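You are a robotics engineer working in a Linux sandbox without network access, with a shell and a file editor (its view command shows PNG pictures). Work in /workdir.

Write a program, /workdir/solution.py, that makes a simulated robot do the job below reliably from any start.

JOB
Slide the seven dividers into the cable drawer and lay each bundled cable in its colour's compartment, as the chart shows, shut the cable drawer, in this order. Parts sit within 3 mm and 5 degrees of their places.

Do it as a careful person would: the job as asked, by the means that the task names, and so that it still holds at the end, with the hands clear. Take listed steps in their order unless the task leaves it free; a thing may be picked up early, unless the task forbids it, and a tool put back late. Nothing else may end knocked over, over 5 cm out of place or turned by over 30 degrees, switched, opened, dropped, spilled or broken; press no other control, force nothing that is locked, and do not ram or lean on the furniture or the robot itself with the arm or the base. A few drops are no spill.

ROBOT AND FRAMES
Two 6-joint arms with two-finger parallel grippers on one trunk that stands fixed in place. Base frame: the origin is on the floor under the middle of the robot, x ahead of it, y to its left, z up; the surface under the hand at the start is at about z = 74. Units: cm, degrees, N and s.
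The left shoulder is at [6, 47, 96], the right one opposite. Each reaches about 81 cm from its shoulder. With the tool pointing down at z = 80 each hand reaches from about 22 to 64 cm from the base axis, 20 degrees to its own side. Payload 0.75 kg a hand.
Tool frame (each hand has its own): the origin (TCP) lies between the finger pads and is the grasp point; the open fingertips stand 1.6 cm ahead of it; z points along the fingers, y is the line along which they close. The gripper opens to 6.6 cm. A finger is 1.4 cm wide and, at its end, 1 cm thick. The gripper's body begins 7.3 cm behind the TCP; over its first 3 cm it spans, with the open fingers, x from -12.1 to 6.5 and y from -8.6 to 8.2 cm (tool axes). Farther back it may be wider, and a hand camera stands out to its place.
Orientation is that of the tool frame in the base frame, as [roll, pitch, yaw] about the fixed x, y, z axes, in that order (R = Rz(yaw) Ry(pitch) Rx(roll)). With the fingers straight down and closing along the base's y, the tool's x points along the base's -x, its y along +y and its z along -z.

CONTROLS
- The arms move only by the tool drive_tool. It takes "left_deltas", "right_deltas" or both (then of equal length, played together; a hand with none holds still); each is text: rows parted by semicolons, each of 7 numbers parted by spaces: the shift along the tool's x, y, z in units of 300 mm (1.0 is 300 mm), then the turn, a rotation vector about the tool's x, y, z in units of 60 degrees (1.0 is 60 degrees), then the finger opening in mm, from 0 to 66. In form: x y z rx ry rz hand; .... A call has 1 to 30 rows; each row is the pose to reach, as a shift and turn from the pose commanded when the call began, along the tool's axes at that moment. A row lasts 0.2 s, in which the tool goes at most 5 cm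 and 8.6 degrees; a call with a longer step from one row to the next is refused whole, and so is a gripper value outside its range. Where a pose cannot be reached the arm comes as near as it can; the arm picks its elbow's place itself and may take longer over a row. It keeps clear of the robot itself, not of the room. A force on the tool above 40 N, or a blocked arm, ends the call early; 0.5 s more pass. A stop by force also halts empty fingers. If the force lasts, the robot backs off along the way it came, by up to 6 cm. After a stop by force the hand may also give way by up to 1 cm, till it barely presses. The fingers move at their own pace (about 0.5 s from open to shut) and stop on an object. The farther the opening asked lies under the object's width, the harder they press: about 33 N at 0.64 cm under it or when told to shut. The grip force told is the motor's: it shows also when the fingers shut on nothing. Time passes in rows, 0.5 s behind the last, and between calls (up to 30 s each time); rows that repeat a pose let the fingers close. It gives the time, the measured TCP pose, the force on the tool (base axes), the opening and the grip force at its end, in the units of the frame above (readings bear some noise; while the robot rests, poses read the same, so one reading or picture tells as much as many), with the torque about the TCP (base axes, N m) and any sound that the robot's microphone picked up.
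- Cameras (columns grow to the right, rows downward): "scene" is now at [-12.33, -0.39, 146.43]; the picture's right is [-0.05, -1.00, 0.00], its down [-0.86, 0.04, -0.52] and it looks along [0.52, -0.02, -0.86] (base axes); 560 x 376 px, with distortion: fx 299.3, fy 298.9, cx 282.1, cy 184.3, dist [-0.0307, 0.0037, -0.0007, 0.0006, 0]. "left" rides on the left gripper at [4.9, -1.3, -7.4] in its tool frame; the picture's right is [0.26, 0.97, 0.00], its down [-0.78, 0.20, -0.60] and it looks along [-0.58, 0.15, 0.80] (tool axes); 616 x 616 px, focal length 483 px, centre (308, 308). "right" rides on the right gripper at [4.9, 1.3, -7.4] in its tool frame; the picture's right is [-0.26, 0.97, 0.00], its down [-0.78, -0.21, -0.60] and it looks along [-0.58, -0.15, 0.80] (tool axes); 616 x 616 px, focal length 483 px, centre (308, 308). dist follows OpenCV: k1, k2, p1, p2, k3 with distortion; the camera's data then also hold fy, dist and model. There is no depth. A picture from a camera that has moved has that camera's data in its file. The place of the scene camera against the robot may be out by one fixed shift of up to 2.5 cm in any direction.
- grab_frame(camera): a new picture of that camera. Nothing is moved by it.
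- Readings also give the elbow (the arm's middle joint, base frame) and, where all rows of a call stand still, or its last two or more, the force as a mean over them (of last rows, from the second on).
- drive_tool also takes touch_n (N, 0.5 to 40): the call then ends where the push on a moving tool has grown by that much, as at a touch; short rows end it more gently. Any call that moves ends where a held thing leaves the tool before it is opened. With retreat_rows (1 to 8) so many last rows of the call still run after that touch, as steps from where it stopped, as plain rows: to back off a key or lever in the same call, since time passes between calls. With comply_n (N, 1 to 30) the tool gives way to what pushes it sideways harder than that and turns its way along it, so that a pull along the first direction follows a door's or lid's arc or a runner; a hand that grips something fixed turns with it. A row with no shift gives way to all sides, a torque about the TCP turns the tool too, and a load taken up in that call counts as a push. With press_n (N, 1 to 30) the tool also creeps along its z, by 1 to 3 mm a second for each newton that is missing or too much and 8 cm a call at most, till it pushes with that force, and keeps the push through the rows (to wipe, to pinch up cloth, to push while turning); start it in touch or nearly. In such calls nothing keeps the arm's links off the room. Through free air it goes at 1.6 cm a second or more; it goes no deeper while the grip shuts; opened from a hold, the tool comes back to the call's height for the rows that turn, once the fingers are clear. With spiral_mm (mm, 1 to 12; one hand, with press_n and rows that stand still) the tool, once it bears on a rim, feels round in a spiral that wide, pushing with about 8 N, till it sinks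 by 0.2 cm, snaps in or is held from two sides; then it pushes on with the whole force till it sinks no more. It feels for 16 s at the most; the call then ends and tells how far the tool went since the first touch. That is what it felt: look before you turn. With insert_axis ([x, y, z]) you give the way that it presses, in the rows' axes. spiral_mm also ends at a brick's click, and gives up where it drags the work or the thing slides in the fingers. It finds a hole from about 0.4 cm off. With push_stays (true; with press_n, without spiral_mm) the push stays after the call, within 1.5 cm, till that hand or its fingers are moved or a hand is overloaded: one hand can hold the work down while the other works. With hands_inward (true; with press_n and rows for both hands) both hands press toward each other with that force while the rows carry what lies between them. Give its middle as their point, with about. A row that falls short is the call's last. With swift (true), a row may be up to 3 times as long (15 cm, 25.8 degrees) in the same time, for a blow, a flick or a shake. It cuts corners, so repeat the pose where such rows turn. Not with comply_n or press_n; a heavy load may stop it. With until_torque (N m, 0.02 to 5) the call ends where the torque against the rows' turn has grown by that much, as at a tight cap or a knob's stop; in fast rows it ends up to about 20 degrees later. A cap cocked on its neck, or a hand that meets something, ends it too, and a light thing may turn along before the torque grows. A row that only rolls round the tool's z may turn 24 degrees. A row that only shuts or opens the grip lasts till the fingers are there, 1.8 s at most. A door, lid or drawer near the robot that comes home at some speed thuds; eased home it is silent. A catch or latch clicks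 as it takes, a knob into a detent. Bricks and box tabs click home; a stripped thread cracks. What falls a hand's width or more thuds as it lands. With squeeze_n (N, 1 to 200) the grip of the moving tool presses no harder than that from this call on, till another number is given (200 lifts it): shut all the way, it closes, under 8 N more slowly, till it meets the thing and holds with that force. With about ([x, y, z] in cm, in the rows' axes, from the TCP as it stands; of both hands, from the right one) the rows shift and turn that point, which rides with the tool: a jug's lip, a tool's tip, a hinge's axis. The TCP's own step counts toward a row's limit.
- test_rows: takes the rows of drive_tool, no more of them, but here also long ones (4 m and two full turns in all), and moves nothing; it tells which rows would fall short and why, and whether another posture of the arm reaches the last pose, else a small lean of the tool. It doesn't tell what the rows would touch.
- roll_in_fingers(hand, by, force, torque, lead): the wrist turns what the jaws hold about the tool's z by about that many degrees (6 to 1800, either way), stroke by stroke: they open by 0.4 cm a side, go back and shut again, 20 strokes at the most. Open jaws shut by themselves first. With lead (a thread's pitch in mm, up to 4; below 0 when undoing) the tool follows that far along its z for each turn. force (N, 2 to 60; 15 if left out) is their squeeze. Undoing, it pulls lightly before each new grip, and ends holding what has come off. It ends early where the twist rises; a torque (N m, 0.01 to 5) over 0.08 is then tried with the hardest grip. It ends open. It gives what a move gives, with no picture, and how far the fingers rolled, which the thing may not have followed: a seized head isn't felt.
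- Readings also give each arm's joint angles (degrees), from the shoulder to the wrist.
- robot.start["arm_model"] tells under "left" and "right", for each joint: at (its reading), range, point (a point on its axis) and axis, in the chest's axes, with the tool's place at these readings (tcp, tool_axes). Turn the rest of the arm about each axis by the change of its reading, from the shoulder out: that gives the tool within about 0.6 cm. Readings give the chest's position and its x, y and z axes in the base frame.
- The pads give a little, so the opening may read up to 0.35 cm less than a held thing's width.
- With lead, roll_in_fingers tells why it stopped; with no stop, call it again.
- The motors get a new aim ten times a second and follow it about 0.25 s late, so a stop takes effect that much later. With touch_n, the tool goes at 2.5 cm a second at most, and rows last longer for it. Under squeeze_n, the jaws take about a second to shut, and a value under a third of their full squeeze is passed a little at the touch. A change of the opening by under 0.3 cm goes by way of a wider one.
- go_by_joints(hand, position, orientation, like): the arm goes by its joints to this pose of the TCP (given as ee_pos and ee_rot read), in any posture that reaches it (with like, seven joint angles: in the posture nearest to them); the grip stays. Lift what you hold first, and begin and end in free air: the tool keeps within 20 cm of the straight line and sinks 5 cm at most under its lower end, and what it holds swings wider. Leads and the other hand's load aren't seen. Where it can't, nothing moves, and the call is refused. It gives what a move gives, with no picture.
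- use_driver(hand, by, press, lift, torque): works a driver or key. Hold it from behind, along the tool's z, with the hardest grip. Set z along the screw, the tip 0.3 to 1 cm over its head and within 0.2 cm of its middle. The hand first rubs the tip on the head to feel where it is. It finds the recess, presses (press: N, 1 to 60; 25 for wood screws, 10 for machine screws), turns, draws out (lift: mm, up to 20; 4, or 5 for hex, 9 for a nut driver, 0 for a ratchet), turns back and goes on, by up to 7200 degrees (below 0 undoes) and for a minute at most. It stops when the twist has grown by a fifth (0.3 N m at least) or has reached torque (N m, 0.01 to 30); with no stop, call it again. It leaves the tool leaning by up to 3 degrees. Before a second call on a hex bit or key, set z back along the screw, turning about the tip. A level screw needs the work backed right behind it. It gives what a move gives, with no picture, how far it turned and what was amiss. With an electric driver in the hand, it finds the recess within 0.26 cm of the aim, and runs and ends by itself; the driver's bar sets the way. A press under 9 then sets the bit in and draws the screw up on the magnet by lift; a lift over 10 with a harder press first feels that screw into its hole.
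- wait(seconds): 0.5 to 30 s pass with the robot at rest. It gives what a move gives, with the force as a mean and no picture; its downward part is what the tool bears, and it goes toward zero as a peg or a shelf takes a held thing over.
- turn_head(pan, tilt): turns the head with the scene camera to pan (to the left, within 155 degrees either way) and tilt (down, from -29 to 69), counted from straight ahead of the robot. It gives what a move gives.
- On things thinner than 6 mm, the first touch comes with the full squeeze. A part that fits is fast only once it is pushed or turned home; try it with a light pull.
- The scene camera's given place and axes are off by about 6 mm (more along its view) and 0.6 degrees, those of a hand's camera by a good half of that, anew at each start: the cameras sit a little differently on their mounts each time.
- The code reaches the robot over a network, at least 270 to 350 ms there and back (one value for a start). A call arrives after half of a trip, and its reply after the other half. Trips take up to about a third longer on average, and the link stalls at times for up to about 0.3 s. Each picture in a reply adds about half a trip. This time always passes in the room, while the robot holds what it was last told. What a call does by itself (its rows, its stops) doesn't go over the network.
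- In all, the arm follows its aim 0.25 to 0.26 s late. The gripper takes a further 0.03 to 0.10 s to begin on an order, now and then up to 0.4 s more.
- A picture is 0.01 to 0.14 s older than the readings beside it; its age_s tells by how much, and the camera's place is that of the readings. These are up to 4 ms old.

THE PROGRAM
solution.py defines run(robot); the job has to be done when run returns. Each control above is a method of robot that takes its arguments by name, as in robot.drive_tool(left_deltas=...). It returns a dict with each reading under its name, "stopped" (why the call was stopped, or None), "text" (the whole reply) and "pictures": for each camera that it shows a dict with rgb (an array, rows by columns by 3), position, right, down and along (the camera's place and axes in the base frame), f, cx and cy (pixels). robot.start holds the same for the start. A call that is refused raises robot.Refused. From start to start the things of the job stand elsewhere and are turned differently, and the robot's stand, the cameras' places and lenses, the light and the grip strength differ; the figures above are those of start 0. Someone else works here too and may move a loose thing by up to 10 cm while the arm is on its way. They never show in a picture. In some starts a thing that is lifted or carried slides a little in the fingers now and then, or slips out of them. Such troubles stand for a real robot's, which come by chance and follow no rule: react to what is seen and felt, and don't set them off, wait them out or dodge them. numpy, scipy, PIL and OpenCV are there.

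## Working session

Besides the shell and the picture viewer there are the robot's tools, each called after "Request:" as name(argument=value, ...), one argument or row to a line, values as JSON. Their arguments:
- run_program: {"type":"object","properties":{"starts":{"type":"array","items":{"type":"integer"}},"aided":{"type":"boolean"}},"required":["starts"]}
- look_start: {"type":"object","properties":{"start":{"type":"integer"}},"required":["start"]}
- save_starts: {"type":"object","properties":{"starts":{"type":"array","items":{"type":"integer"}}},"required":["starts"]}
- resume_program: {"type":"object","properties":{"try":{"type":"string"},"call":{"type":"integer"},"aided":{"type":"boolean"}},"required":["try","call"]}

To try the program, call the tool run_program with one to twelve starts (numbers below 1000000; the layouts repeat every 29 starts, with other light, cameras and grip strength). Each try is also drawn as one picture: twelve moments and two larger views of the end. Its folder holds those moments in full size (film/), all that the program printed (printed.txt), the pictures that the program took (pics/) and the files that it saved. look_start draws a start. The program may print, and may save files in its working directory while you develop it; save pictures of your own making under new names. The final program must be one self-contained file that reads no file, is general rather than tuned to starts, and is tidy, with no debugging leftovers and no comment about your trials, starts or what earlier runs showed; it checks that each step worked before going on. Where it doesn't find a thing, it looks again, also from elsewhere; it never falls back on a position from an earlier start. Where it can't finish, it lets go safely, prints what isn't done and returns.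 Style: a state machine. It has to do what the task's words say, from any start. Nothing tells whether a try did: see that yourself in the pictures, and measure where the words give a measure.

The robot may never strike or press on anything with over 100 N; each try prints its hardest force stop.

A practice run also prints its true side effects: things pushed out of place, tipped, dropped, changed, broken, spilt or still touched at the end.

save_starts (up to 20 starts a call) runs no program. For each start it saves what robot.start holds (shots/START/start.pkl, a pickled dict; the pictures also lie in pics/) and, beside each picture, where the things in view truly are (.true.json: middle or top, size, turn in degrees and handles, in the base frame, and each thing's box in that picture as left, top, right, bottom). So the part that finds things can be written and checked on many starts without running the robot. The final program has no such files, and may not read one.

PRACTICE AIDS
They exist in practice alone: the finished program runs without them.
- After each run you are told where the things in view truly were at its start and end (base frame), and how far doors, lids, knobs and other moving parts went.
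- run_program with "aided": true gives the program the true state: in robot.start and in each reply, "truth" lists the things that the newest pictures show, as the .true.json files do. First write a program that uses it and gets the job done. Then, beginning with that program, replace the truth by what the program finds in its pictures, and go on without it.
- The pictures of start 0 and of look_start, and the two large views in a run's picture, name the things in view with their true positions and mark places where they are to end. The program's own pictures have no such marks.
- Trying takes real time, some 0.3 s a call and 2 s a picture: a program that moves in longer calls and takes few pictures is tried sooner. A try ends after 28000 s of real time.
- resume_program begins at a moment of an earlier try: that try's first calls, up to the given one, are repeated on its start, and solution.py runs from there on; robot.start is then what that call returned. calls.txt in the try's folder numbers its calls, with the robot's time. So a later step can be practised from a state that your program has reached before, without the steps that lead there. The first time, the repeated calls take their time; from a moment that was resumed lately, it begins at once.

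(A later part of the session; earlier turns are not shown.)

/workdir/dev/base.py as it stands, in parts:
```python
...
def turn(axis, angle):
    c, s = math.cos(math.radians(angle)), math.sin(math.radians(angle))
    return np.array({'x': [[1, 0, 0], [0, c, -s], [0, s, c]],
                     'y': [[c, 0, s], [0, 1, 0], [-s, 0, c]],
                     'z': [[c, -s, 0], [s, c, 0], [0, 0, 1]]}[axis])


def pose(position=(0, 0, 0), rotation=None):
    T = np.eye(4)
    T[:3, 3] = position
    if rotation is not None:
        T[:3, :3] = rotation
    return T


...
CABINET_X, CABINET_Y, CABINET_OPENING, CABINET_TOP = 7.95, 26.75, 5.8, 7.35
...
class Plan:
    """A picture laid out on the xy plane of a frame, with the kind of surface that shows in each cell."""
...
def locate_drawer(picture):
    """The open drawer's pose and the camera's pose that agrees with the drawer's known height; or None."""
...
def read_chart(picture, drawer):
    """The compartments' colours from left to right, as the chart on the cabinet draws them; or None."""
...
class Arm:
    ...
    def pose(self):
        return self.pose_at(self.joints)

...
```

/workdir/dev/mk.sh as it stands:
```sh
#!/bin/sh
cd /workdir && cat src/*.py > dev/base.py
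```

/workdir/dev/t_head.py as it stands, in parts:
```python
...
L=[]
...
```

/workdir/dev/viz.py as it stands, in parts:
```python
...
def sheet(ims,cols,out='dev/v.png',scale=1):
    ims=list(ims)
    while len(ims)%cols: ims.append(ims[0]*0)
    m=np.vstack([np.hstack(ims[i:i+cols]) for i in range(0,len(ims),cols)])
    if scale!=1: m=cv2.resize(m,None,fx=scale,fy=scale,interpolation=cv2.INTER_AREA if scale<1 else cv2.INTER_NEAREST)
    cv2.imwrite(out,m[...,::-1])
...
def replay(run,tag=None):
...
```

View /workdir/dev/v.png

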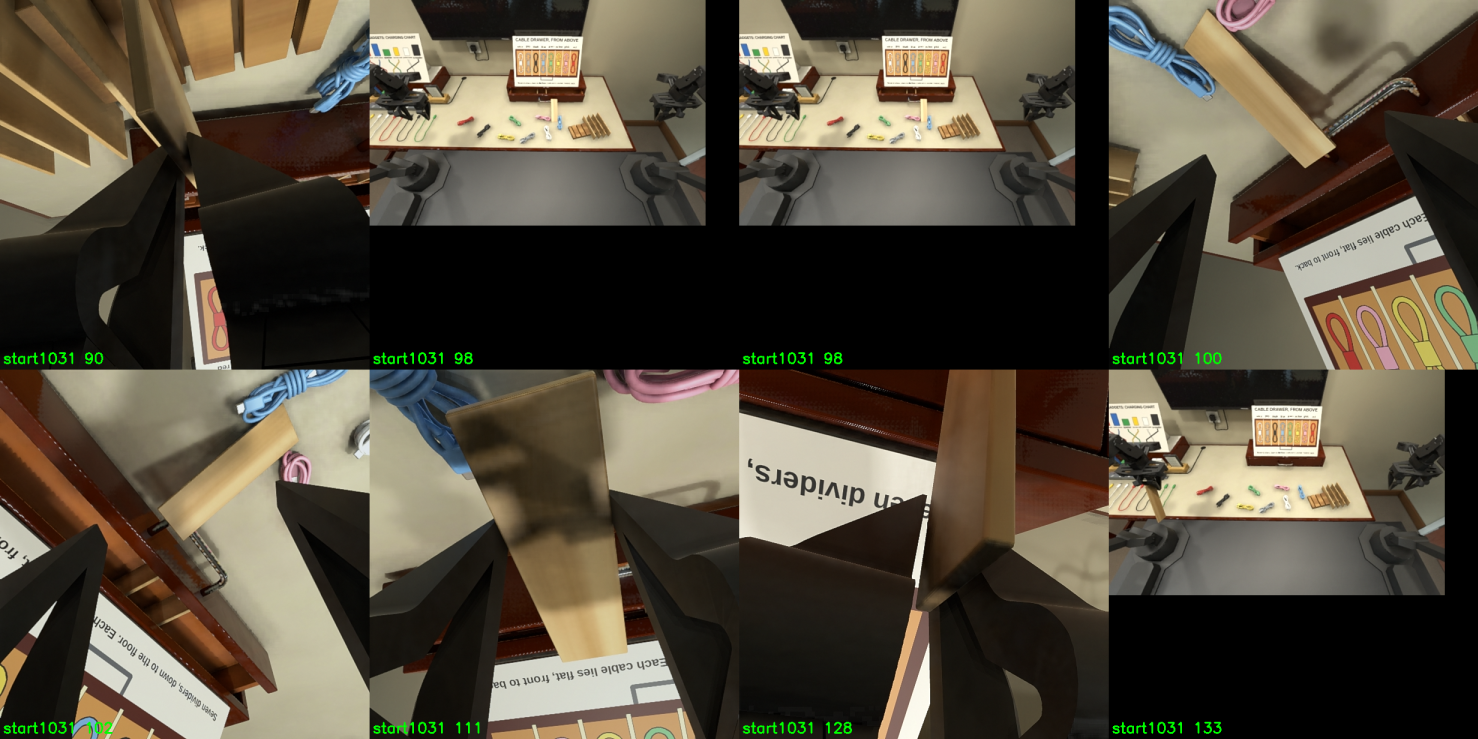

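```bash
cd /workdir; grep "cable green" runs/039_start1031/log.txt | uniq -c | head -4; sh dev/mk.sh; cat > dev/t_g.py <<'E'
import sys; sys.path.insert(0,'/workdir/dev')
from t_head import *
ims=[]
for r in ('039_start1035','039_start1031','039_start1088'):
    p=next(replay(r,'scene'))[1][0]; D,p.camera=locate_drawer(p)
    plan = Plan(p, D @ pose([CABINET_X + 8, 0, 21], turn('y', -70) @ turn('z', -90)), 26, 14, 0.2)
    ims.append(np.clip(plan.rgb,0,255).astype(np.uint8)[::-1]); print(np.percentile(plan.rgb.reshape(-1, 3), 85, axis=0)); L.clear(); print(read_chart(p,D),L)
sheet(ims,3,scale=2)
E
python3 dev/t_g.py; grep -h -m1 "^  chart" runs/03[089]*/log.txt | python3 -c "
import sys,numpy as np
print(np.sort([np.mean([float(x) for x in l.split('[')[1].strip(']\n').split()]) for l in sys.stdin]).round(2))"
```

```text
      1   cable green [42.4 14.7] 48 0.82
      1   cable green [42.1 14.7] 48 0.82
      1   cable green [42.1 14.7] 48 0.8
      1   cable green [42.1 14.7] 48 0.81
[253.28 250.53 246.59]
None [('  chart', np.int32(201), np.int32(87), array([0.03, 0.32, 0.3 , 0.37, 0.42, 0.27, 0.27, 0.29]))]
[249.24 246.73 228.27]
('white', 'grey', 'black', 'blue', 'green', 'yellow', 'pink', 'red') [('  chart', np.int32(202), np.int32(87), array([0.05, 0.21, 0.21, 0.25, 0.3 , 0.18, 0.18, 0.22]))]
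[147.16 144.78 130.4 ]
('white', 'grey', 'black', 'blue', 'green', 'yellow', 'pink', 'red') [('  chart', np.int32(201), np.int32(88), array([0.15, 0.14, 0.15, 0.16, 0.2 , 0.13, 0.13, 0.13]))]
[0.13 0.14 0.14 0.15 0.15 0.15 0.15 0.15 0.15 0.15 0.16 0.16 0.16 0.16
 0.16 0.16 0.16 0.16 0.16 0.16 0.16 0.17 0.18 0.19 0.19 0.19 0.19 0.2
 0.2  0.28]
```

View /workdir/dev/v.png

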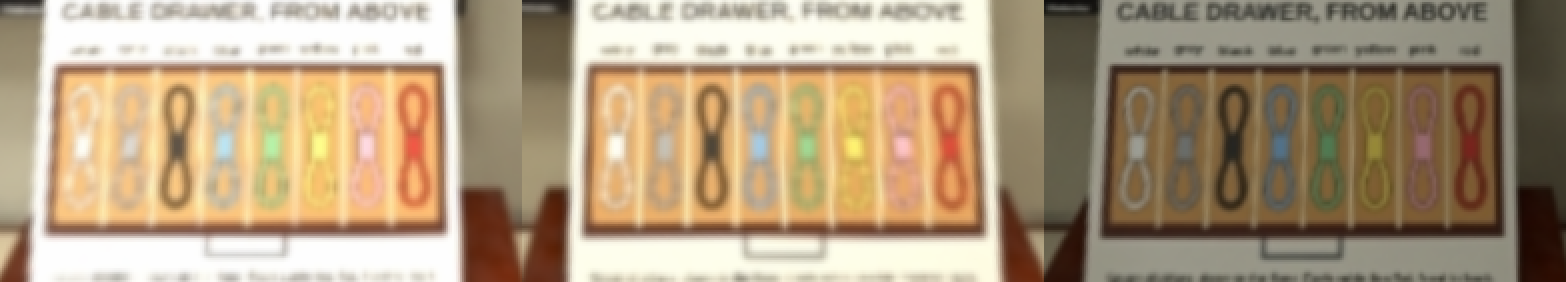

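```bash
cd /workdir && ls && wc -l src/*.py && cat src/j_job.py
```

```text
__pycache__
dev
keep
pics
runs
shots
solution.py
src
start0
    76 src/a_head.py
    46 src/b_kin.py
    84 src/c_shapes.py
    64 src/c_z_room.py
   155 src/d_vision.py
    82 src/e_drawer.py
    63 src/f_divider.py
   179 src/f_z_colour.py
    87 src/f_zz_scene.py
   116 src/f_zzz_stray.py
   333 src/g_arm.py
   267 src/h_dividers.py
   116 src/i_cables.py
   670 src/j_job.py
  2338 total
# ------------------------------------------------------------------ the job

HEAD_POSES = ((0, 50), (18, 54), (-18, 54), (0, 60))
MOST_SETBACKS, MOST_ROUNDS = 18, 120

# Views of the drawer for calibrating the left arm: (point looked at, yaws, leans, distance).
CALIBRATION_VIEWS = (((0, 10, 2), (-50, -40, -30), (30, 20, 10), 44),
                     ((0, 14, 2), (10, 0, -10, -20), (20, 30, 10), 36),
                     ((0, 18, 2), (-15, -25, -40), (8, 18, 30), 28),
                     ((2, 14, 2), (-55, -45), (22, 30, 40), 28),
                     ((2, 17, 2), (-25, -35, -45), (38, 30), 22),
                     ((2, 8, 2), (0, -12, -24, -36, -48), (30, 40), 25))


class Job:
    """The state machine.  Each state is a method that returns the next state, or None at the end."""

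    def __init__(self, robot):
        self.robot, self.room = robot, Room()
        self.arms = [Arm(robot, side, self.room) for side in ('left', 'right')]
        self.room.put('table', np.eye(4), [TABLE])
        self.room.put('stand', np.eye(4), STAND)
        self.room.put('unseen', np.eye(4), [box(20, 50, -70, 70, 0, 82), box(50, 90, -70, 70, 0, 84)])
        self.open_drawer = self.head_error = self.order = self.table = self.rack = None
        self.uncalibrated, self.depth, self.pushes, self.is_shut = list(self.arms), 0.0, 0, False
        self.slots, self.filled, self.cables, self.laid, self.blocked = list(range(7)), [], {}, [], []
        self.arm = self.groove = self.colour = self.spot = self.stray = self.last_seen = self.way = None
        self.rounds, self.setbacks, self.misses, self.tries = 0, 0, collections.Counter(), 0
        self.stray_waits, self.gentle_grips, self.false_cables = False, {}, []

    def run(self):
        state = self.survey
        while state:
            log(state.__name__, self.robot.n, self.robot.t)  #dbg
            try:
                state = state()
            except Exception as trouble:
                print(f'{state.__name__}: {trouble}')
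                log('SETBACK', state.__name__, trouble, self.robot.n); save_state(self); note_bug(trouble)  #dbg
                self.setbacks += 1
                self.misses[self.colour] += 1
                state = self.recover if self.setbacks < MOST_SETBACKS + 3 else None
        self.report()

    def report(self):
        undone = [f'the divider of groove {k + 1}' for k in range(7) if k not in self.filled]
        undone += [f'the {colour} cable' for colour in COLOURS if colour not in self.laid]
        undone += [] if self.is_shut else ['shutting the drawer']
        print('Not done: ' + ', '.join(undone) if undone else 'Done.')

    # What is known of the room

    @property
    def drawer(self):
        return self.open_drawer @ pose([self.depth, 0, 0])

    def furniture(self):
        """The drawer and its cabinet, as things that hide others."""
        return [(self.drawer, DRAWER_SOLIDS + [HANDLE]), (self.open_drawer, [CABINET, CHART])]

    def refresh_room(self):
        self.room.remove('unseen')
        for name, (T, solids) in zip(('drawer', 'cabinet'), self.furniture()):
            self.room.put(name, T, solids)
        self.room.put('dividers', self.drawer, divider_solids(self.filled))
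        if self.rack is not None:
            self.room.put('rack', self.rack, rack_solids(self.slots))
        self.room.put('stray', self.stray, [] if self.stray is None else [DIVIDER_BOX])
        for colour in COLOURS:
            self.room.remove(colour)
        for colour, cable in self.cables.items():
            self.room.put(colour, cable, [CABLE_BOX])

    def other(self, arm):
        return self.arms[1 - self.arms.index(arm)]

    def holder(self):
        return next((arm for arm in self.arms if arm.held is not None), None)

    def engage(self, arm):
        """Make this the working arm; the other one gets out of its way."""
        self.other(arm).park()
        self.arm = arm
        return arm

    def head_picture(self, pan, tilt):
        self.robot.turn_head(pan=pan, tilt=tilt)
        picture = Picture(self.robot.grab_frame(camera='scene')['pictures']['scene'])
        if self.head_error is not None:
            picture.camera = picture.camera @ self.head_error
        picture.table = table_tone([picture])
        dump('scene', picture)  #dbg
        return picture

    def sight_drawer(self, picture):
        """The drawer's pose as a hand's picture shows it, or None; notes it if the drawer has slid."""
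        for slide in (0.4, 2.5, 8):
            drawer = track_drawer(picture, self.drawer, self.filled, slide)
            if drawer is not None:
                depth = (inverse(self.open_drawer) @ drawer)[0, 3]
                self.depth = depth if depth > 0.45 else 0.0
                self.refresh_room()
                return drawer
        return None

    def sight_open_drawer(self, picture):
        drawer = self.sight_drawer(picture)
        if self.depth > 0:
            raise Setback('the drawer is not fully open')
        return drawer

    # Finding things

    def survey(self):
        """Look over the table from the head, from one head pose after another until all is found."""
        for arm in sorted(self.arms, key=lambda a: a is not self.arm):
            arm.park()
        self.cables = {}
        for pan, tilt in HEAD_POSES:
            picture = self.head_picture(pan, tilt)
            if self.find_drawer(picture) and self.find_loose_things(picture):
                return self.calibrate if self.uncalibrated else self.choose
        if len(self.filled) < 7:
            raise Setback('not everything is in sight')
        return self.choose if self.cables or self.holder() else self.find_cable

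    def find_drawer(self, picture):
        if self.open_drawer is None:
            found = locate_drawer(picture)
            if found is None:
                return False
            self.open_drawer, self.head_error = found[0], inverse(picture.camera) @ found[1]
            picture.camera = found[1]
        depth = depth_of(picture, self.open_drawer)
        if depth is not None and abs(depth - self.depth) > 1.2:
            self.depth = depth if depth > 1.2 else 0.0
        self.order = self.order or read_chart(picture, self.open_drawer)
        return self.order is not None

    def find_loose_things(self, picture):
        """Note the rack and the cables that show.  Returns whether all that the next steps need has been found."""
        rack = locate_rack(picture, self.slots, self.furniture())
        if rack is not None and (self.rack is None or np.abs(rack - self.rack)[:2, [0, 3]].dot([14, 1]).max() > 1.5):
            self.rack = rack
        hiding = [(arm.pose, hand_solids(arm.gap)) for arm in self.arms]
        hiding += [(T, [CABLE_BOX]) for T in (*self.cables.values(), *self.false_cables)]
        plan = Plan(picture, pose([46, 0, CABLE_Z]), 27, 68, 0.3, self.furniture() + hiding)
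        self.table = plan.keep_to_table()
        self.cables.update(find_cables(plan, self.missing_colours()))
        self.refresh_room()
        return rack is not None or not self.slots if len(self.filled) < 7 else not self.missing_colours()

    def missing_colours(self):
        """The colours of the cables whose place is not known."""
        held = [self.colour] if len(self.filled) == 7 and self.holder() else []
        return [colour for colour in COLOURS if colour not in (*self.laid, *self.cables, *held)]

    def calibrate(self):
        """Learn where an arm's hand and camera truly are by looking at the drawer from several postures."""
        arm, pictures = self.engage(self.uncalibrated[0]), []
        for target, yaws, leans, distance in CALIBRATION_VIEWS:
            attitudes = [attitude(yaw * arm.sign, lean) for yaw in yaws for lean in leans]
            q = arm.viewpoint(apply(self.drawer, np.multiply(target, [1, arm.sign, 1])), attitudes, distance)
            if q is not None:
                arm.travel(q, OPEN)
                pictures.append(arm.look())
        mount = fit_mount(pictures, arm.mount, arm.gap) if pictures else None
        if mount is None:
            raise Setback(f'the {arm.side} camera does not show its fingers')
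        arm.mount = mount
        dump('calibrate', arm.side, mount, arm.gap, self.drawer, *pictures)  #dbg
        for _ in range(2):
            sightings = []
            for picture in pictures:
                picture.mask_fingers(mount, arm.gap)
                fit = fit_drawer(picture, inverse(arm.pose_at(picture.joints) @ mount) @ self.drawer, self.order)
                sightings += [(picture.joints, self.drawer @ inverse(fit.T))] if fit else []
            errors = arm.calibrate(sightings) if len(sightings) >= 3 else np.zeros(0)
            log('  calibrated', len(pictures), errors, arm.offsets, arm.shift)  #dbg
        if (errors < 0.5).sum() < 3:
            raise Setback(f'the {arm.side} camera does not show the drawer well enough')
        arm.table_tone = table_tone(pictures)
        self.uncalibrated.remove(arm)
        self.room.put('stand', pose(arm.shift), STAND)
        return self.calibrate if self.uncalibrated else self.choose

    def choose(self):
        """Go on with the first step of the job that is not done."""
        self.refresh_room()
        self.rounds += 1
        if self.rounds > MOST_ROUNDS:
            return self.give_up
        holder = self.holder()
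        if holder is None and len(self.filled) + len(self.slots) < 7 and not (self.slots and self.stray_waits):
            return self.find_stray
        if self.depth > 0 and not self.blocked and len(self.laid) < len(COLOURS):
            return self.reopen
        if holder is not None:
            self.arm = holder
            return self.lay_cable if len(self.filled) == 7 else self.carry_divider
        if len(self.filled) < 7:
            return self.take_divider
        if len(self.laid) < len(COLOURS):
            return self.take_cable if self.cables else self.survey
        return self.shut

    def nearest_arms(self, T):
        return sorted(self.arms, key=lambda arm: -arm.sign * T[1, 3])

    def pick_plan(self, plans, colour=None):
        """The first of these plans; after setbacks a later one, so that the same thing is not tried over and over."""
        plans = list(itertools.islice(plans, 1 + self.misses[colour] // 2))
        return plans[-1] if plans else None

    # Dividers

    def empty_grooves(self):
        return [groove for groove in range(7) if groove not in self.filled]

    def fitting_grips(self, arm):
        """The grips with which this arm can fill some empty groove, those for the leftmost first.

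        A groove is reached for, with a grip near the divider's end, only if neither arm gets there otherwise."""
        def reaches(hand, grips):
            return (grip for grip in grips if fitting_posture(hand, self.drawer, groove, inverse(grip), 42) is not None)

        for groove in self.empty_grooves():
            yield from reaches(arm, FITTING_GRIPS)
            if all(next(reaches(hand, FITTING_GRIPS), None) is None for hand in self.arms):
                yield from reaches(arm, REACHING_GRIPS)

    def divider_plans(self, dividers, arms, movable, way=STRAIGHT_UP):
        """Ways to take a divider, which is given in each pose that it may be faced in: (arm, pose, grip, posture).

        Those that may brush the movable things come last."""
        for ignore, arm in itertools.product(((), movable), arms):
            face_grips = [*itertools.islice(self.fitting_grips(arm), 2), *PLAIN_GRIPS]
            holds = [(divider, grip) for grip in face_grips for divider in dividers if (divider @ grip)[2, 2] < -0.55]
            holds += [hold for pair in zip(*([(d, grip) for grip in cross_grips(d)] for d in dividers[:2])) for hold in pair]
            for divider, grip in holds:
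                q = taking_posture(arm, divider, grip, way, ignore)
                if q is not None:
                    yield arm, divider, grip, q

    def take_divider(self):
        """Find the leftmost divider in the rack and close on it; if it is not there twice, count it as a stray."""
        divider = self.rack @ in_slot(self.slots[0])
        arms = self.nearest_arms(divider)
        arm = self.engage(next(self.divider_plans([divider], arms, ['stray']), arms)[0])
        arm.travel(side_view(arm, divider), OPEN)
        picture = arm.look()
        seen = first_in_rack(picture, self.rack, self.slots)
        rack, score = fit_rack(picture, self.rack, self.slots, 8, self.furniture())
        log('  rack', self.slots[0], to_vector(inverse(self.rack) @ rack)[[0, 1, 5]], round(float(score), 2))  #dbg
        if not self.misses and (seen is None or (score > 0.55 and np.linalg.norm((rack - self.rack)[:3, 3]) > 2.5)):
            raise Setback('the rack is not where it was')
        if seen is not None:
            self.rack, divider = shifted(self.rack, (seen - divider)[:3, 3]), seen
        self.refresh_room()
        plan = self.pick_plan(self.divider_plans([divider], [arm], ['stray']))
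        if plan is None:
            raise Setback('the next divider is out of reach')
        try:
            take_divider(*plan)
        except Setback:
            if self.misses:
                self.last_seen = self.rack @ in_slot(self.slots.pop(0))
            raise
        self.slots.pop(0)
        self.way = STRAIGHT_UP
        return self.lift_divider

    def lift_divider(self):
        self.tries, self.stray_waits = 0, False
        self.refresh_room()
        self.arm.move(*(shifted(self.arm.pose, shift) for shift in self.way), step=1.0, touching=True)
        return self.carry_divider

    def look_down_on(self, point):
        """Pictures of a place on the table from several sides, by the hand that gets the most of them."""
        sides = ((-60, -45, -30), (60, 45, 30), (0, -15, 15))
        views = {arm: [q for yaws in sides for q in [arm.viewpoint(point, [
            attitude(yaw - 11 * arm.sign, lean) for yaw in yaws for lean in (0, -10, 10, 20, 30)], 30)] if q is not None]
            for arm in self.nearest_arms(pose(point))}
        arm, pictures = self.engage(max(views, key=lambda a: len(views[a]))), []
        for q in views[arm]:
            arm.travel(q, OPEN)
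            pictures.append(arm.look())
        return pictures

    def stray_places(self):
        """Where to look for a missing divider: where it was last seen, where the head sees spare wood, and elsewhere."""
        yield self.last_seen
        for arm in self.arms:
            arm.park()
< truncated lines 322-405 >
...    giver.let_go(giver.gap + 1.5)
        giver.move(giver.pose @ pose([0, 0, -3]), giver.pose @ pose([0, 0, -7]))
        self.room.put('hand', taker.pose, hand_solids(taker.gap))
        self.engage(taker)
        self.room.remove('hand')
        self.room.remove('given')
        return self.carry_divider

    def fit_divider(self):
        self.sight_open_drawer(self.arm.look())
        Insertion(self.arm, self.drawer, self.groove, self.filled).run()
        return self.leave_divider

    def leave_divider(self):
        arm = self.arm
        self.last_seen = arm.pose @ arm.held
        arm.let_go(2.0)
        self.room.put('dividers', self.drawer, divider_solids(self.filled + [self.groove]))
        arm.move(arm.pose @ pose([0, 0, -1.5]), shifted(arm.pose, [-2, 0, 5]), touching=True)
        return self.check_divider

    def look_into_drawer(self, y, height=11):
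        """A picture by the working hand from above the drawer's front, about this far to the left in it."""
        arm = self.arm
        views = (self.drawer @ pose([-7 - k / 2, y + arm.sign * k / 2, height], attitude(-arm.sign * k, lean))
                 for k in range(0, 20, 2) for lean in (20, 30))
        arm.travel(next((q for q in (arm.posture_for([T], 2, gap=OPEN) for T in views) if q is not None), None), OPEN)
        return arm.look()

    def check_divider(self):
        """See that the divider stands on the floor in its groove; if two views show it high, press it home."""
        arm, groove, high = self.arm, self.groove, []
        for offset, height in ((6.5, 11), (5, 13), (8, 11), (-3, 12)):
            picture = self.look_into_drawer(np.clip(groove_y(groove) + arm.sign * offset, -23, 23), height)
            drawer = self.sight_drawer(picture)
            self.room.put('dividers', self.drawer, divider_solids(self.filled + [groove]))
            feet = None if drawer is None else seat_of(picture, drawer, groove, self.filled)
            log('  DIVIDER', groove, arm.side, feet, 'true', true_divider(arm, groove))  #dbg
            if feet is not None and feet.max() < 0.25:
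                self.filled.append(groove)
                self.misses.clear()
                return self.choose
            high += [] if feet is None else [feet]
            if len(high) == 2:
                return self.press_home(drawer, np.mean(high, axis=0))
        raise Setback('the divider does not show in its groove')

    def press_home(self, drawer, feet):
        """Take the divider in its groove again, by the first grip that reaches, and push it down level."""
        self.tries += 1
        slope = math.degrees((feet[0] - feet[1]) / DIVIDER[0])
        arm, divider = self.arm, drawer @ in_groove(self.groove, 0, feet.mean()) @ pose(rotation=turn('y', slope))
        for grip in (FITTING_GRIPS[1], *REACHING_GRIPS) if self.tries < 8 else ():
            q = arm.posture_for([divider @ grip @ STAND_OFF, divider @ grip], -0.3, gap=opening_for(grip))
            if q is not None:
                take_divider(arm, divider, grip, q)
                arm.move(drawer @ in_groove(self.groove, -0.4, -0.4) @ inverse(arm.held), step=0.3, touching=True)
                return self.leave_divider
        raise Setback('the divider does not go down to the floor')

    # Cables

    def compartment(self, colour, drawer=None):
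        return (self.drawer if drawer is None else drawer) @ in_compartment(self.order.index(colour))

    def direct_plan(self, colour, cable):
        """How one arm can take this cable straight to its compartment: (arm, grip, picking); or None."""
        if colour not in self.gentle_grips:
            self.gentle_grips[colour] = laying_grips(self.nearest_arms(self.compartment(colour)), self.compartment(colour))
        options = ((arm, grip, picking(arm, cable, grip, colour)) for arm, grip in self.gentle_grips[colour])
        return self.pick_plan((option for option in options if option[2]), colour)

    def free_spots(self):
        """Places on the table where a cable would lie well clear of all else, the most central first."""
        outline = box_points(CABLE_BOX, 1.0)
        for y in (0, 4, -4, 8, -8, 12, -12, 17, -17, 22, -22, 28, -28):
            for back, yaw in ((21, 0), (24, 0), (22, 45), (22, -45), (21, 90), (26, 90)):
                spot = pose([self.open_drawer[0, 3] - back, y, CABLE_Z], turn('z', yaw))
                points = apply(spot, outline)
                if (self.room.clearance(points, ('table',)) > 1.5 and
                        min(cv2.pointPolygonTest(self.table, tuple(p), True) for p in points[:, :2]) > 2):
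                    yield spot

    def relay_plan(self, colour):
        """How a cable can be moved to a place from which it gets to its compartment: (arm, grip, picking, place); or None."""
        cable = self.cables[colour]
        grips = [(arm, cable_grip(arm, lean, roll)) for roll in (0, 6, 12, 16) for arm in self.nearest_arms(cable)
                 for lean in (15, 5, 25, 35, 44)]
        options = ((arm, grip, picking(arm, cable, grip, colour)) for arm, grip in grips)
        picks = list(itertools.islice((option for option in options if option[2]), 6))
        self.room.remove(colour)
        try:
            for spot in self.free_spots() if picks else []:
                if self.depth > 0 or self.direct_plan(colour, spot):
                    for (arm, grip, pick), faced in itertools.product(picks, (spot, spot @ END_FOR_END)):
                        if laying(arm, faced, inverse(grip), TABLE_DROPS):
                            return arm, grip, pick, faced
            return None
        finally:
            self.refresh_room()

    def cable_plans(self):
        """Ways to go on with the cables; one that keeps giving trouble waits for the others."""
        for troublesome in (False, True):
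            waiting = [colour for colour in self.order if colour in self.cables and (self.misses[colour] > 2) == troublesome]
            for colour in [] if self.blocked else waiting:
                plan = self.direct_plan(colour, self.cables[colour])
                if plan:
                    yield colour, *plan, None
            for colour in waiting:
                plan = self.relay_plan(colour) if colour in (self.blocked or waiting) else None
                if plan:
                    yield colour, *plan

    def take_cable(self):
        """Pick up a cable: one that can go straight to its compartment if there is one, else one to move nearer."""
        plan = next(self.cable_plans(), None)
        if plan is None and not self.blocked:
            return self.make_room
        if plan is None:
            self.blocked = []
            raise Setback('no cable can be reached')
        colour, arm, grip, (q, guess, opening, way), self.spot = plan
        log('  plan', colour, arm.side, to_vector(grip)[[0, 2]], grip[:3, 2], opening, 'spot', None if self.spot is None else self.spot[:2, 3])  #dbg
        self.colour = colour
        self.engage(arm).travel(q, opening)
        cable = sight_cable(arm, guess, colour, self.furniture())
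        if cable is None:
            self.false_cables += [guess] if self.misses[colour] % 2 else []
            raise Setback(f'the {colour} cable is not where it was')
        self.cables[colour], off = cable, to_vector(inverse(guess) @ cable)
        if np.linalg.norm(off[:3]) > 1.3 or abs(off[5]) > 10 or not arm.postures(cable @ grip):
            return self.choose
        del self.cables[colour]
        self.refresh_room()
        take_cable(arm, cable, grip)
        arm.move(*(shifted(cable @ grip, shift) for shift in way), step=1.0)
        return self.lay_cable

    def lay_cable(self):
        arm, colour = self.arm, self.colour
        place, drops = (self.compartment(colour), DRAWER_DROPS) if self.spot is None else (self.spot, TABLE_DROPS)
        plan = laying(arm, place, arm.held, drops, arm.gap, (0, 1, 2.2))
        if plan is None:
            return self.put_aside
        q, let_go, _ = plan
        self.engage(arm).travel(q)
        if self.spot is None:
            picture, believed = arm.look(), self.drawer
            picture.mask(arm.pose @ arm.held, [CABLE_BOX])
            drawer = self.sight_open_drawer(picture)
            let_go = let_go if drawer is None else drawer @ inverse(believed) @ let_go
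        log('  drop', to_vector(inverse(place) @ let_go)[:3])  #dbg
        set_down(arm, let_go)
        if self.spot is None:
            return self.check_cable
        self.cables[colour] = self.spot
        self.blocked = [other for other in self.blocked if other != colour]
        return self.choose

    def put_aside(self):
        self.put_down(self.arm)
        raise Setback('what the hand held had to be put down again')

    def put_down(self, arm):
        """Set what this hand holds level on a free part of the table or, failing that, on the cables there."""
        lean = np.clip(wrap(heading(arm.held[[0, 2], 0] * [1, -1]), 180), 0, 50)
        outline = np.r_[arm.load, hand_points(arm.gap)]
        for (height, margin, ignore), y, back, yaw in itertools.product(
                ((0.3, 1.5, ['table']), (CABLE[2], 0.5, COLOURS)), range(0, 40, 4), (21, 25, 17), (0, -45, 45, -90)):
            hand = pose([self.open_drawer[0, 3] - back, arm.sign * y, 0], attitude(arm.sign * yaw, lean))
            hand[2, 3] = TABLE_Z + height - apply(hand, outline)[:, 2].min()
            on_table = min(cv2.pointPolygonTest(self.table, tuple(p), True) for p in apply(hand, arm.load)[:, :2]) > 2
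            q = arm.posture_for([shifted(hand, [0, 0, 5]), hand], margin, ignore=ignore) if on_table else None
            if q is not None:
                self.last_seen = hand @ arm.held
                self.engage(arm).travel(q)
                return set_down(arm, self.last_seen)
        raise Setback('there is no room to put anything down')

    def shows_laid(self, colour):
        """Whether, from one side or another, this cable shows in its compartment, lying front to back."""
        for offset, height in ((0, 11), (3, 14), (-3, 14)):
            picture = self.look_into_drawer(compartment_y(self.order.index(colour)) + offset, height)
            drawer = self.sight_drawer(picture)
            drawer = self.drawer if drawer is None else drawer
            place = self.compartment(colour, drawer)
            cable, score = fit_laid_cable(picture, place, colour, [(drawer, [FRONT_PANEL])])
            off = to_vector(inverse(place) @ cable)
            log('  CABLE', colour, self.arm.side, off[[0, 1, 5]], round(float(score), 2), 'true', true_laid(self.arm, colour))  #dbg
            if score > 0.2 and abs(off[0]) < 2.6 and abs(off[1]) < 1.6:
                return True
        return False

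    def check_cable(self):
        if not self.shows_laid(self.colour):
            raise Setback(f'the {self.colour} cable does not lie in its compartment')
        self.laid.append(self.colour)
        return self.choose

    def find_cable(self):
        """Look in their compartments for the cables that do not show on the table; go on with the others meanwhile."""
        self.blocked, self.false_cables = [colour for colour in self.blocked if colour in self.cables], []
        if self.depth > 0:
            return self.choose
        for colour in self.missing_colours():
            self.engage(self.nearest_arms(self.compartment(colour))[0])
            self.laid += [colour] if self.shows_laid(colour) else []
        if self.missing_colours() and not self.cables:
            raise Setback(f'the {self.missing_colours()[0]} cable is nowhere to be seen')
        return self.choose

    # The drawer

    def slide(self, depth):
        """Ease the drawer to this depth, feeling for the stop at either end, and note where it gets to."""
        plan = sliding([arm for arm in self.nearest_arms(self.drawer) if arm.held is None], self.open_drawer, self.depth, depth)
        if plan is None:
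            raise Setback('the drawer is out of reach')
        arm, q, start, end, retreat = plan
        sense = np.sign(depth - self.depth)
        onward = sense * self.open_drawer[:3, 0]
        self.engage(arm).travel(q, SHUT)
        arm.move(start, step=1.0)
        if abs(depth - self.depth) > 2:
            arm.move(shifted(end, -2 * onward), step=0.8, touching=True)
        arm.move(end, step=0.2, touching=True)
        drag = max(-arm.force @ onward, 10)
        for beyond in np.arange(0.4, OVERTRAVEL.get(depth, 0), 0.4):
            if arm.stopped or -arm.force @ onward > drag + 8:
                break
            arm.move(shifted(end, beyond * onward), step=0.15, touching=True)
            log('  felt', beyond, (arm.pose - end)[:3, 3] @ onward, arm.force)  #dbg
        short = (end - arm.pose)[:3, 3] @ onward
        log('  slid', depth, 'short', short, 'F', arm.force)  #dbg
        arm.move(shifted(arm.pose, retreat * [0.5, 0.5, 0]), shifted(arm.pose, retreat), step=1.0, touching=True)
        self.depth = depth if short < 0.5 else depth - sense * short
        self.refresh_room()

    def make_room(self):
        """Push the drawer part of the way in, to get at cables that lie against its front."""
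        self.pushes += 1
        if self.pushes > 3:
            raise Setback('no cable can be reached')
        self.slide(8.0)
        self.blocked = list(self.cables)
        return self.choose

    def reopen(self):
        self.slide(0.0)
        self.sight_open_drawer(self.look_into_drawer(9 * self.arm.sign))
        return self.choose

    def shut(self):
        self.slide(TRAVEL)
        self.arm.park()
        seen = depth_of(self.head_picture(*HEAD_POSES[0]), self.open_drawer)
        if self.depth < TRAVEL or (seen is not None and seen < TRAVEL - 1.8):
            raise Setback('the drawer stops short of shut')
        self.is_shut = True
        return None

    # Trouble

    def recover(self):
        """Get the hands free of whatever they are near, then look at everything again."""
        for arm in sorted(self.arms, key=lambda a: a is not self.arm):
            if arm.held is not None:
                self.last_seen = arm.pose @ arm.held
                arm.take(self.robot.wait(seconds=1))
            if arm.held is None or arm.gap < 0.1:
                arm.let_go(max(arm.gap, arm.opening, 1.5) if arm.gap < 1 else min(OPEN, arm.gap + LETTING_GO))
            if arm.pose[2, 3] < FLOOR_Z + 9:
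                arm.rise(5)
        self.room.remove('hand')
        self.room.remove('given')
        return self.survey if self.setbacks < MOST_SETBACKS else self.give_up

    def give_up(self):
        """Lay down whatever is held and stand clear."""
        for arm in sorted(self.arms, key=lambda a: a is not self.arm):
            if arm.held is not None and arm.gap > 0.1:
                self.put_down(arm)
            arm.park()
        return None


def run(robot):
    robot = Spy(robot)  #dbg
    job = Job(robot)  #dbg
    return dev_run(job)  #dbg
    Job(robot).run()
```

```bash
cd /workdir && cat src/i_cables.py && cat src/f_zz_scene.py
```

```text
# ------------------------------------------------------------------ handling cables

CABLE_Z = TABLE_Z + CABLE[2] / 2
CABLE_BOX = np.array([-CABLE / 2, CABLE / 2])
CABLE_STAND_OFF = pose([0, 0, -5])
CABLE_WAIST, LETTING_GO = 2.0, 0.7
DRAWER_DROPS, TABLE_DROPS = np.arange(0.4, 3.1, 0.2), (0.2, 0.8)


def cable_grip(arm, lean, roll):
    """A hand's pose on a cable's waist.  The fingertips reach below its widest part."""
    return pose([0, 0, -0.5 + lean / 300], attitude(0, lean, -arm.sign * roll))


def picking(arm, cable, grip, name):
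    """How the arm can pick up a cable with this grip: (posture, the cable's pose as faced, opening, way out); or None."""
    way = arm.room.way_out(apply(cable, box_points(CABLE_BOX, 1.0)), (name, 'table'))
    for opening, faced in itertools.product(() if way is None else (4.8, 3.7), (cable, cable @ END_FOR_END)):
        hand = faced @ grip
        goals = [hand @ CABLE_STAND_OFF, hand, *(shifted(hand, shift) for shift in way)]
        q = arm.posture_for(goals, 0.5, gap=opening, load=NOTHING, ignore=(name, 'table'))
        if q is not None:
            return q, faced, opening, way
    return None


def laying(arm, place, held, drops, width=CABLE_WAIST, stretches=(0, 1)):
    """How the arm can best lay a held cable in this place: (posture, the cable's pose when let go, cost); or None.

    A plan leaves the last of the arm's stretch for the grip that the hand truly gets."""
    askew = (place @ inverse(held))[:3, 2] @ place[:3, 1]
    options = itertools.product(drops, (0, 0.7, 1.4), stretches)
    for cost, (drop, nearer, stretch) in sorted((np.dot(option, [1, 0.7, 1]), option) for option in options):
        let_go = place @ pose([-nearer, 2 * askew, drop])
        goals = [shifted(let_go, [0, 0, rise]) @ inverse(held) for rise in (5.5 - drop, 0)]
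        q = arm.posture_for(goals, 0.0, STRETCHED + 5 - 5 * stretch, gap=width + LETTING_GO,
                            load=apply(held, box_points(CABLE_BOX, 2.5)))
        if q is not None:
            return q, let_go, cost
    return None


def laying_grips(arms, place):
    """The (arm, grip) pairs that lay a cable here most gently: with the least roll, from the least height."""
    options = []
    for roll in (0, 6, 12):
        for arm, lean in itertools.product(arms, (20, 26, 32, 38, 44, 50)):
            grip = cable_grip(arm, lean, roll)
            if laying(arm, place, inverse(grip), DRAWER_DROPS[-2:-1]):
                options.append((laying(arm, place, inverse(grip), DRAWER_DROPS)[2] + roll / 8, arm, grip))
        least = min((option[0] for option in options), default=np.inf)
        if least < 2:
            break
    return [option[1:] for option in sorted(options, key=lambda option: option[0]) if option[0] < max(least + 0.5, 1.5)]


def in_compartment(index):
    """A cable's pose in the drawer's frame."""
    return pose([0, compartment_y(index), CABLE[2] / 2])


def sight_cable(arm, guess, colour, hiding):
    """The pose of a cable that lies near the guess, as the hand's camera shows it; or None."""
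    cable, score = fit_cable(arm.look(), guess, colour, hiding)
    log('  sight', colour, arm.robot.n, to_vector(inverse(guess) @ cable)[[0, 1, 5]], round(float(score), 2), 'true', true_cable(arm, cable, colour))  #dbg
    return cable if score > 0.35 and np.linalg.norm((cable - guess)[:3, 3]) < 2.8 else None


def take_cable(arm, cable, grip):
    """Close on a cable that the hand stands off from."""
    near = cable @ grip @ pose([0, 0, -1.5])
    arm.move(cable @ grip @ pose([0, 0, -4]), near, step=0.8)
    arm.settle(near, 0.7, 2)
    arm.move(cable @ grip, step=0.5, touching=True)
    log('   hand', to_vector(inverse(cable @ grip) @ arm.pose))  #dbg
    arm.grip(SHUT)
    log('   gap', arm.gap)  #dbg
    if not 1.2 < arm.gap < 3.6:
        raise Setback('the fingers missed the cable')
    arm.hold(pose(to_vector(inverse(arm.pose) @ cable @ grip)[:3] * [1, 0, 1]) @ inverse(grip), CABLE_BOX)


def set_down(arm, let_go):
    """Lower the held cable to this pose, let go of it and rise."""
    goal = let_go @ inverse(arm.held)
    for height in (3.0, 1.2, 0.5):
        arm.move(shifted(goal, [0, 0, height]), step=0.6, touching=True)
    arm.move(goal, step=0.3, touching=True)
    log('   lowered', to_vector(inverse(let_go) @ arm.pose @ arm.held), arm.gap)  #dbg
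    arm.let_go(arm.gap + LETTING_GO)
    log('   opened', arm.gap, arm.opening)  #dbg
    arm.rise(5.5)


# ------------------------------------------------------------------ sliding the drawer

OVERTRAVEL = {0.0: 3.3, TRAVEL: 1.7}


def sliding(arms, drawer, start, end):
    """How shut fingers can slide the drawer between two depths: (arm, posture, first pose, last pose, retreat); or None.

    They push on the front beside the handle, and pull on the inside of the front."""
    pushing = end > start
    retreat = drawer[:3, :3] @ ([-2.0, 0, 1.0] if pushing else [2.0, 0, 3.5])
    for y, lean in itertools.product((9, 15, 21), (55, 62) if pushing else (28, 35, 42, 48)):
        x = PANEL_X - 0.73 if pushing else -HALF_INSIDE + lean / 14
        for arm in arms:
            first, last = (drawer @ pose([x + depth, arm.sign * y, 3.8], attitude(0, lean)) for depth in (start, end))
            goals = [shifted(first, retreat + [0, 0, 1]), shifted(first, retreat * [1, 1, 0]), last, shifted(last, retreat)]
            q = arm.posture_for(goals, -0.3, gap=SHUT, ignore=('drawer',))
            if q is not None and arm.postures(shifted(last, -retreat)):
                return arm, q, goals[1], last, retreat
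    return None


# ------------------------------------------------------------------ the view from the head

RACK_PITCH, RACK_Z = 3.1, 76.6
RACK_KINDS = ('wood', 'lining')
RACK_BLOCK = box(-3.6, 3.6, -11.1, 11.1, TABLE_Z - RACK_Z, 75.8 - RACK_Z)


def locate_drawer(picture):
    """The open drawer's pose and the camera's pose that agrees with the drawer's known height; or None."""
    plan = Plan(picture, pose([55, 0, FLOOR_Z + WALL_TOP]), 25, 65, 0.4)
    rough, score = plan.match(['lining'], flat(13.5, 48), [0])
    if score < 0.2:
        return None
    edges = [([x, -PANEL_Y, z], [x, PANEL_Y, z]) for x, z in ((PANEL_X, PANEL_FOOT), (-HALF_INSIDE, PANEL_TOP))]
    edges += [([x, -SIDE_IN, z], [x, SIDE_IN, z]) for x, z in ((BACK_OUT, WALL_TOP), (BLOCK_X, 0))]
    for s in (-1, 1):
        edges.append(([-HALF_INSIDE, s * SIDE_OUT, WALL_TOP], [BLOCK_X, s * SIDE_OUT, WALL_TOP]))
        edges.append(([PANEL_X, s * PANEL_Y, PANEL_FOOT], [PANEL_X, s * PANEL_Y, PANEL_TOP]))
    edges = np.concatenate([edges, LABEL_RIMS])
    guess = inverse(picture.camera) @ shifted(rough, [0.5, 0, -WALL_TOP])
    poses = guess @ pose_grid(span(3, 0.3), span(1.5, 0.3), [0], [0], [0], span(3, 1))
    seed = poses[outline_scores(picture, poses, edges, reach=1.2).argmax()]
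    fit = Fit(picture, seed, edges, [], [3, 3, 2, 0.4, 0.05, 1], (3, 2, 1.5, 1.5), guess, spacing=0.2)
    drawer = level(picture.camera @ fit.T, FLOOR_Z)
    log('  drawer', score, (picture.camera @ fit.T)[:3, 3], fit.count, fit.share)  #dbg
    return (drawer, drawer @ inverse(fit.T)) if fit.share > 0.5 else None


def depth_of(picture, open_drawer):
    """How far the drawer is pushed in, from where the pale table ends under its dark front."""
    plan = Plan(picture, open_drawer @ pose([PANEL_X + TRAVEL / 2, 0, PANEL_FOOT]), TRAVEL / 2 + 3, SIDE_IN, 0.1)
    dark = plan.mask('case', 'lining').mean(0)
    rise = np.convolve(dark, np.repeat([1, -1], 15) / 15, 'valid')
    depth = plan.cells[0, 15 + rise.argmax(), 0] + TRAVEL / 2 - 0.2
    log('  depth', depth, rise.max())  #dbg
    return depth if rise.max() > 0.3 else None


def read_chart(picture, drawer):
    """The compartments' colours from left to right, as the chart on the cabinet draws them; or None."""
    plan = Plan(picture, drawer @ pose([CABINET_X + 8, 0, 21], turn('y', -70) @ turn('z', -90)), 26, 14, 0.2)
    paper = np.percentile(plan.rgb.reshape(-1, 3), 85, axis=0)
    drawn = (plan.rgb[..., 0] / paper[0] > 1.12 * plan.rgb[..., 1] / paper[1]) & plan.known
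    boxes = cv2.connectedComponentsWithStats(drawn.astype(np.uint8))[2][1:]
    if not len(boxes):
        return None
    left, top, width, height, _ = boxes[boxes[:, -1].argmax()]
    bands = [[(left + width * (0.5 + 0.1185 * (k - 3.5)), top + height / 2 + rise) for rise in (-2, 0, 2)] for k in range(8)]
    misfits = np.linalg.norm(sample(plan.rgb, bands).mean(1)[:, None] / paper - LABEL_COLOURS, axis=2)
    cells, colours = linear_sum_assignment(misfits)
    log('  chart', width, height, misfits[cells, colours])  #dbg
    return tuple(COLOURS[k] for k in colours) if misfits[cells, colours].mean() < 0.25 else None


def in_slot(slot):
    """A divider's pose in the rack's frame."""
    return pose([0, (3 - slot) * RACK_PITCH, 0])


def rack_solids(slots):
    return [RACK_BLOCK] + [DIVIDER_BOX + in_slot(slot)[:3, 3] for slot in slots]


def fit_rack(picture, guess, slots, swing, hiding):
    """The rack's pose, with dividers in these slots, from its outline near the guess; and how well it fits."""
    for reach, step, angles in ((26, 0.4, span(swing, 4)), (19, 0.2, span(3, 1))):
        guess, score = Plan(picture, guess, reach, reach, step, hiding).match(RACK_KINDS, rack_solids(slots), angles)
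    return guess, score


def locate_rack(picture, slots, hiding):
    """The pose of the rack, which has dividers in these slots; or None."""
    plan = Plan(picture, pose([45, 0, RACK_Z]), 25, 70, 0.6, hiding)
    plan.keep_to_table()
    rough = plan.match(RACK_KINDS, rack_solids(slots), span(60, 10))[0]
    rack, score = fit_rack(picture, rough, slots, 16, hiding)
    log('  rack', rack[:2, 3], heading(rack[:3, 0]), score)  #dbg
    return rack if score > 0.4 else None


def first_in_rack(picture, rack, slots):
    """The pose of the rack's first divider, by its edges, in a picture from its open side; or None."""
    search = pose_grid(span(1.5, 0.25), span(1.4, 0.1), [0], [0], [0], span(6, 1.5))
    divider, fit = fit_divider(picture, rack @ in_slot(slots[0]), search, [1, 1, 0.08, 1, 0.2, 4], hiding=[(rack, [RACK_BLOCK])])
    log('  first', slots[0], to_vector(inverse(rack @ in_slot(slots[0])) @ divider), fit.count, round(fit.share, 2))  #dbg
    return level(divider, RACK_Z) if fit.count > 100 and fit.share > 0.5 else None
```

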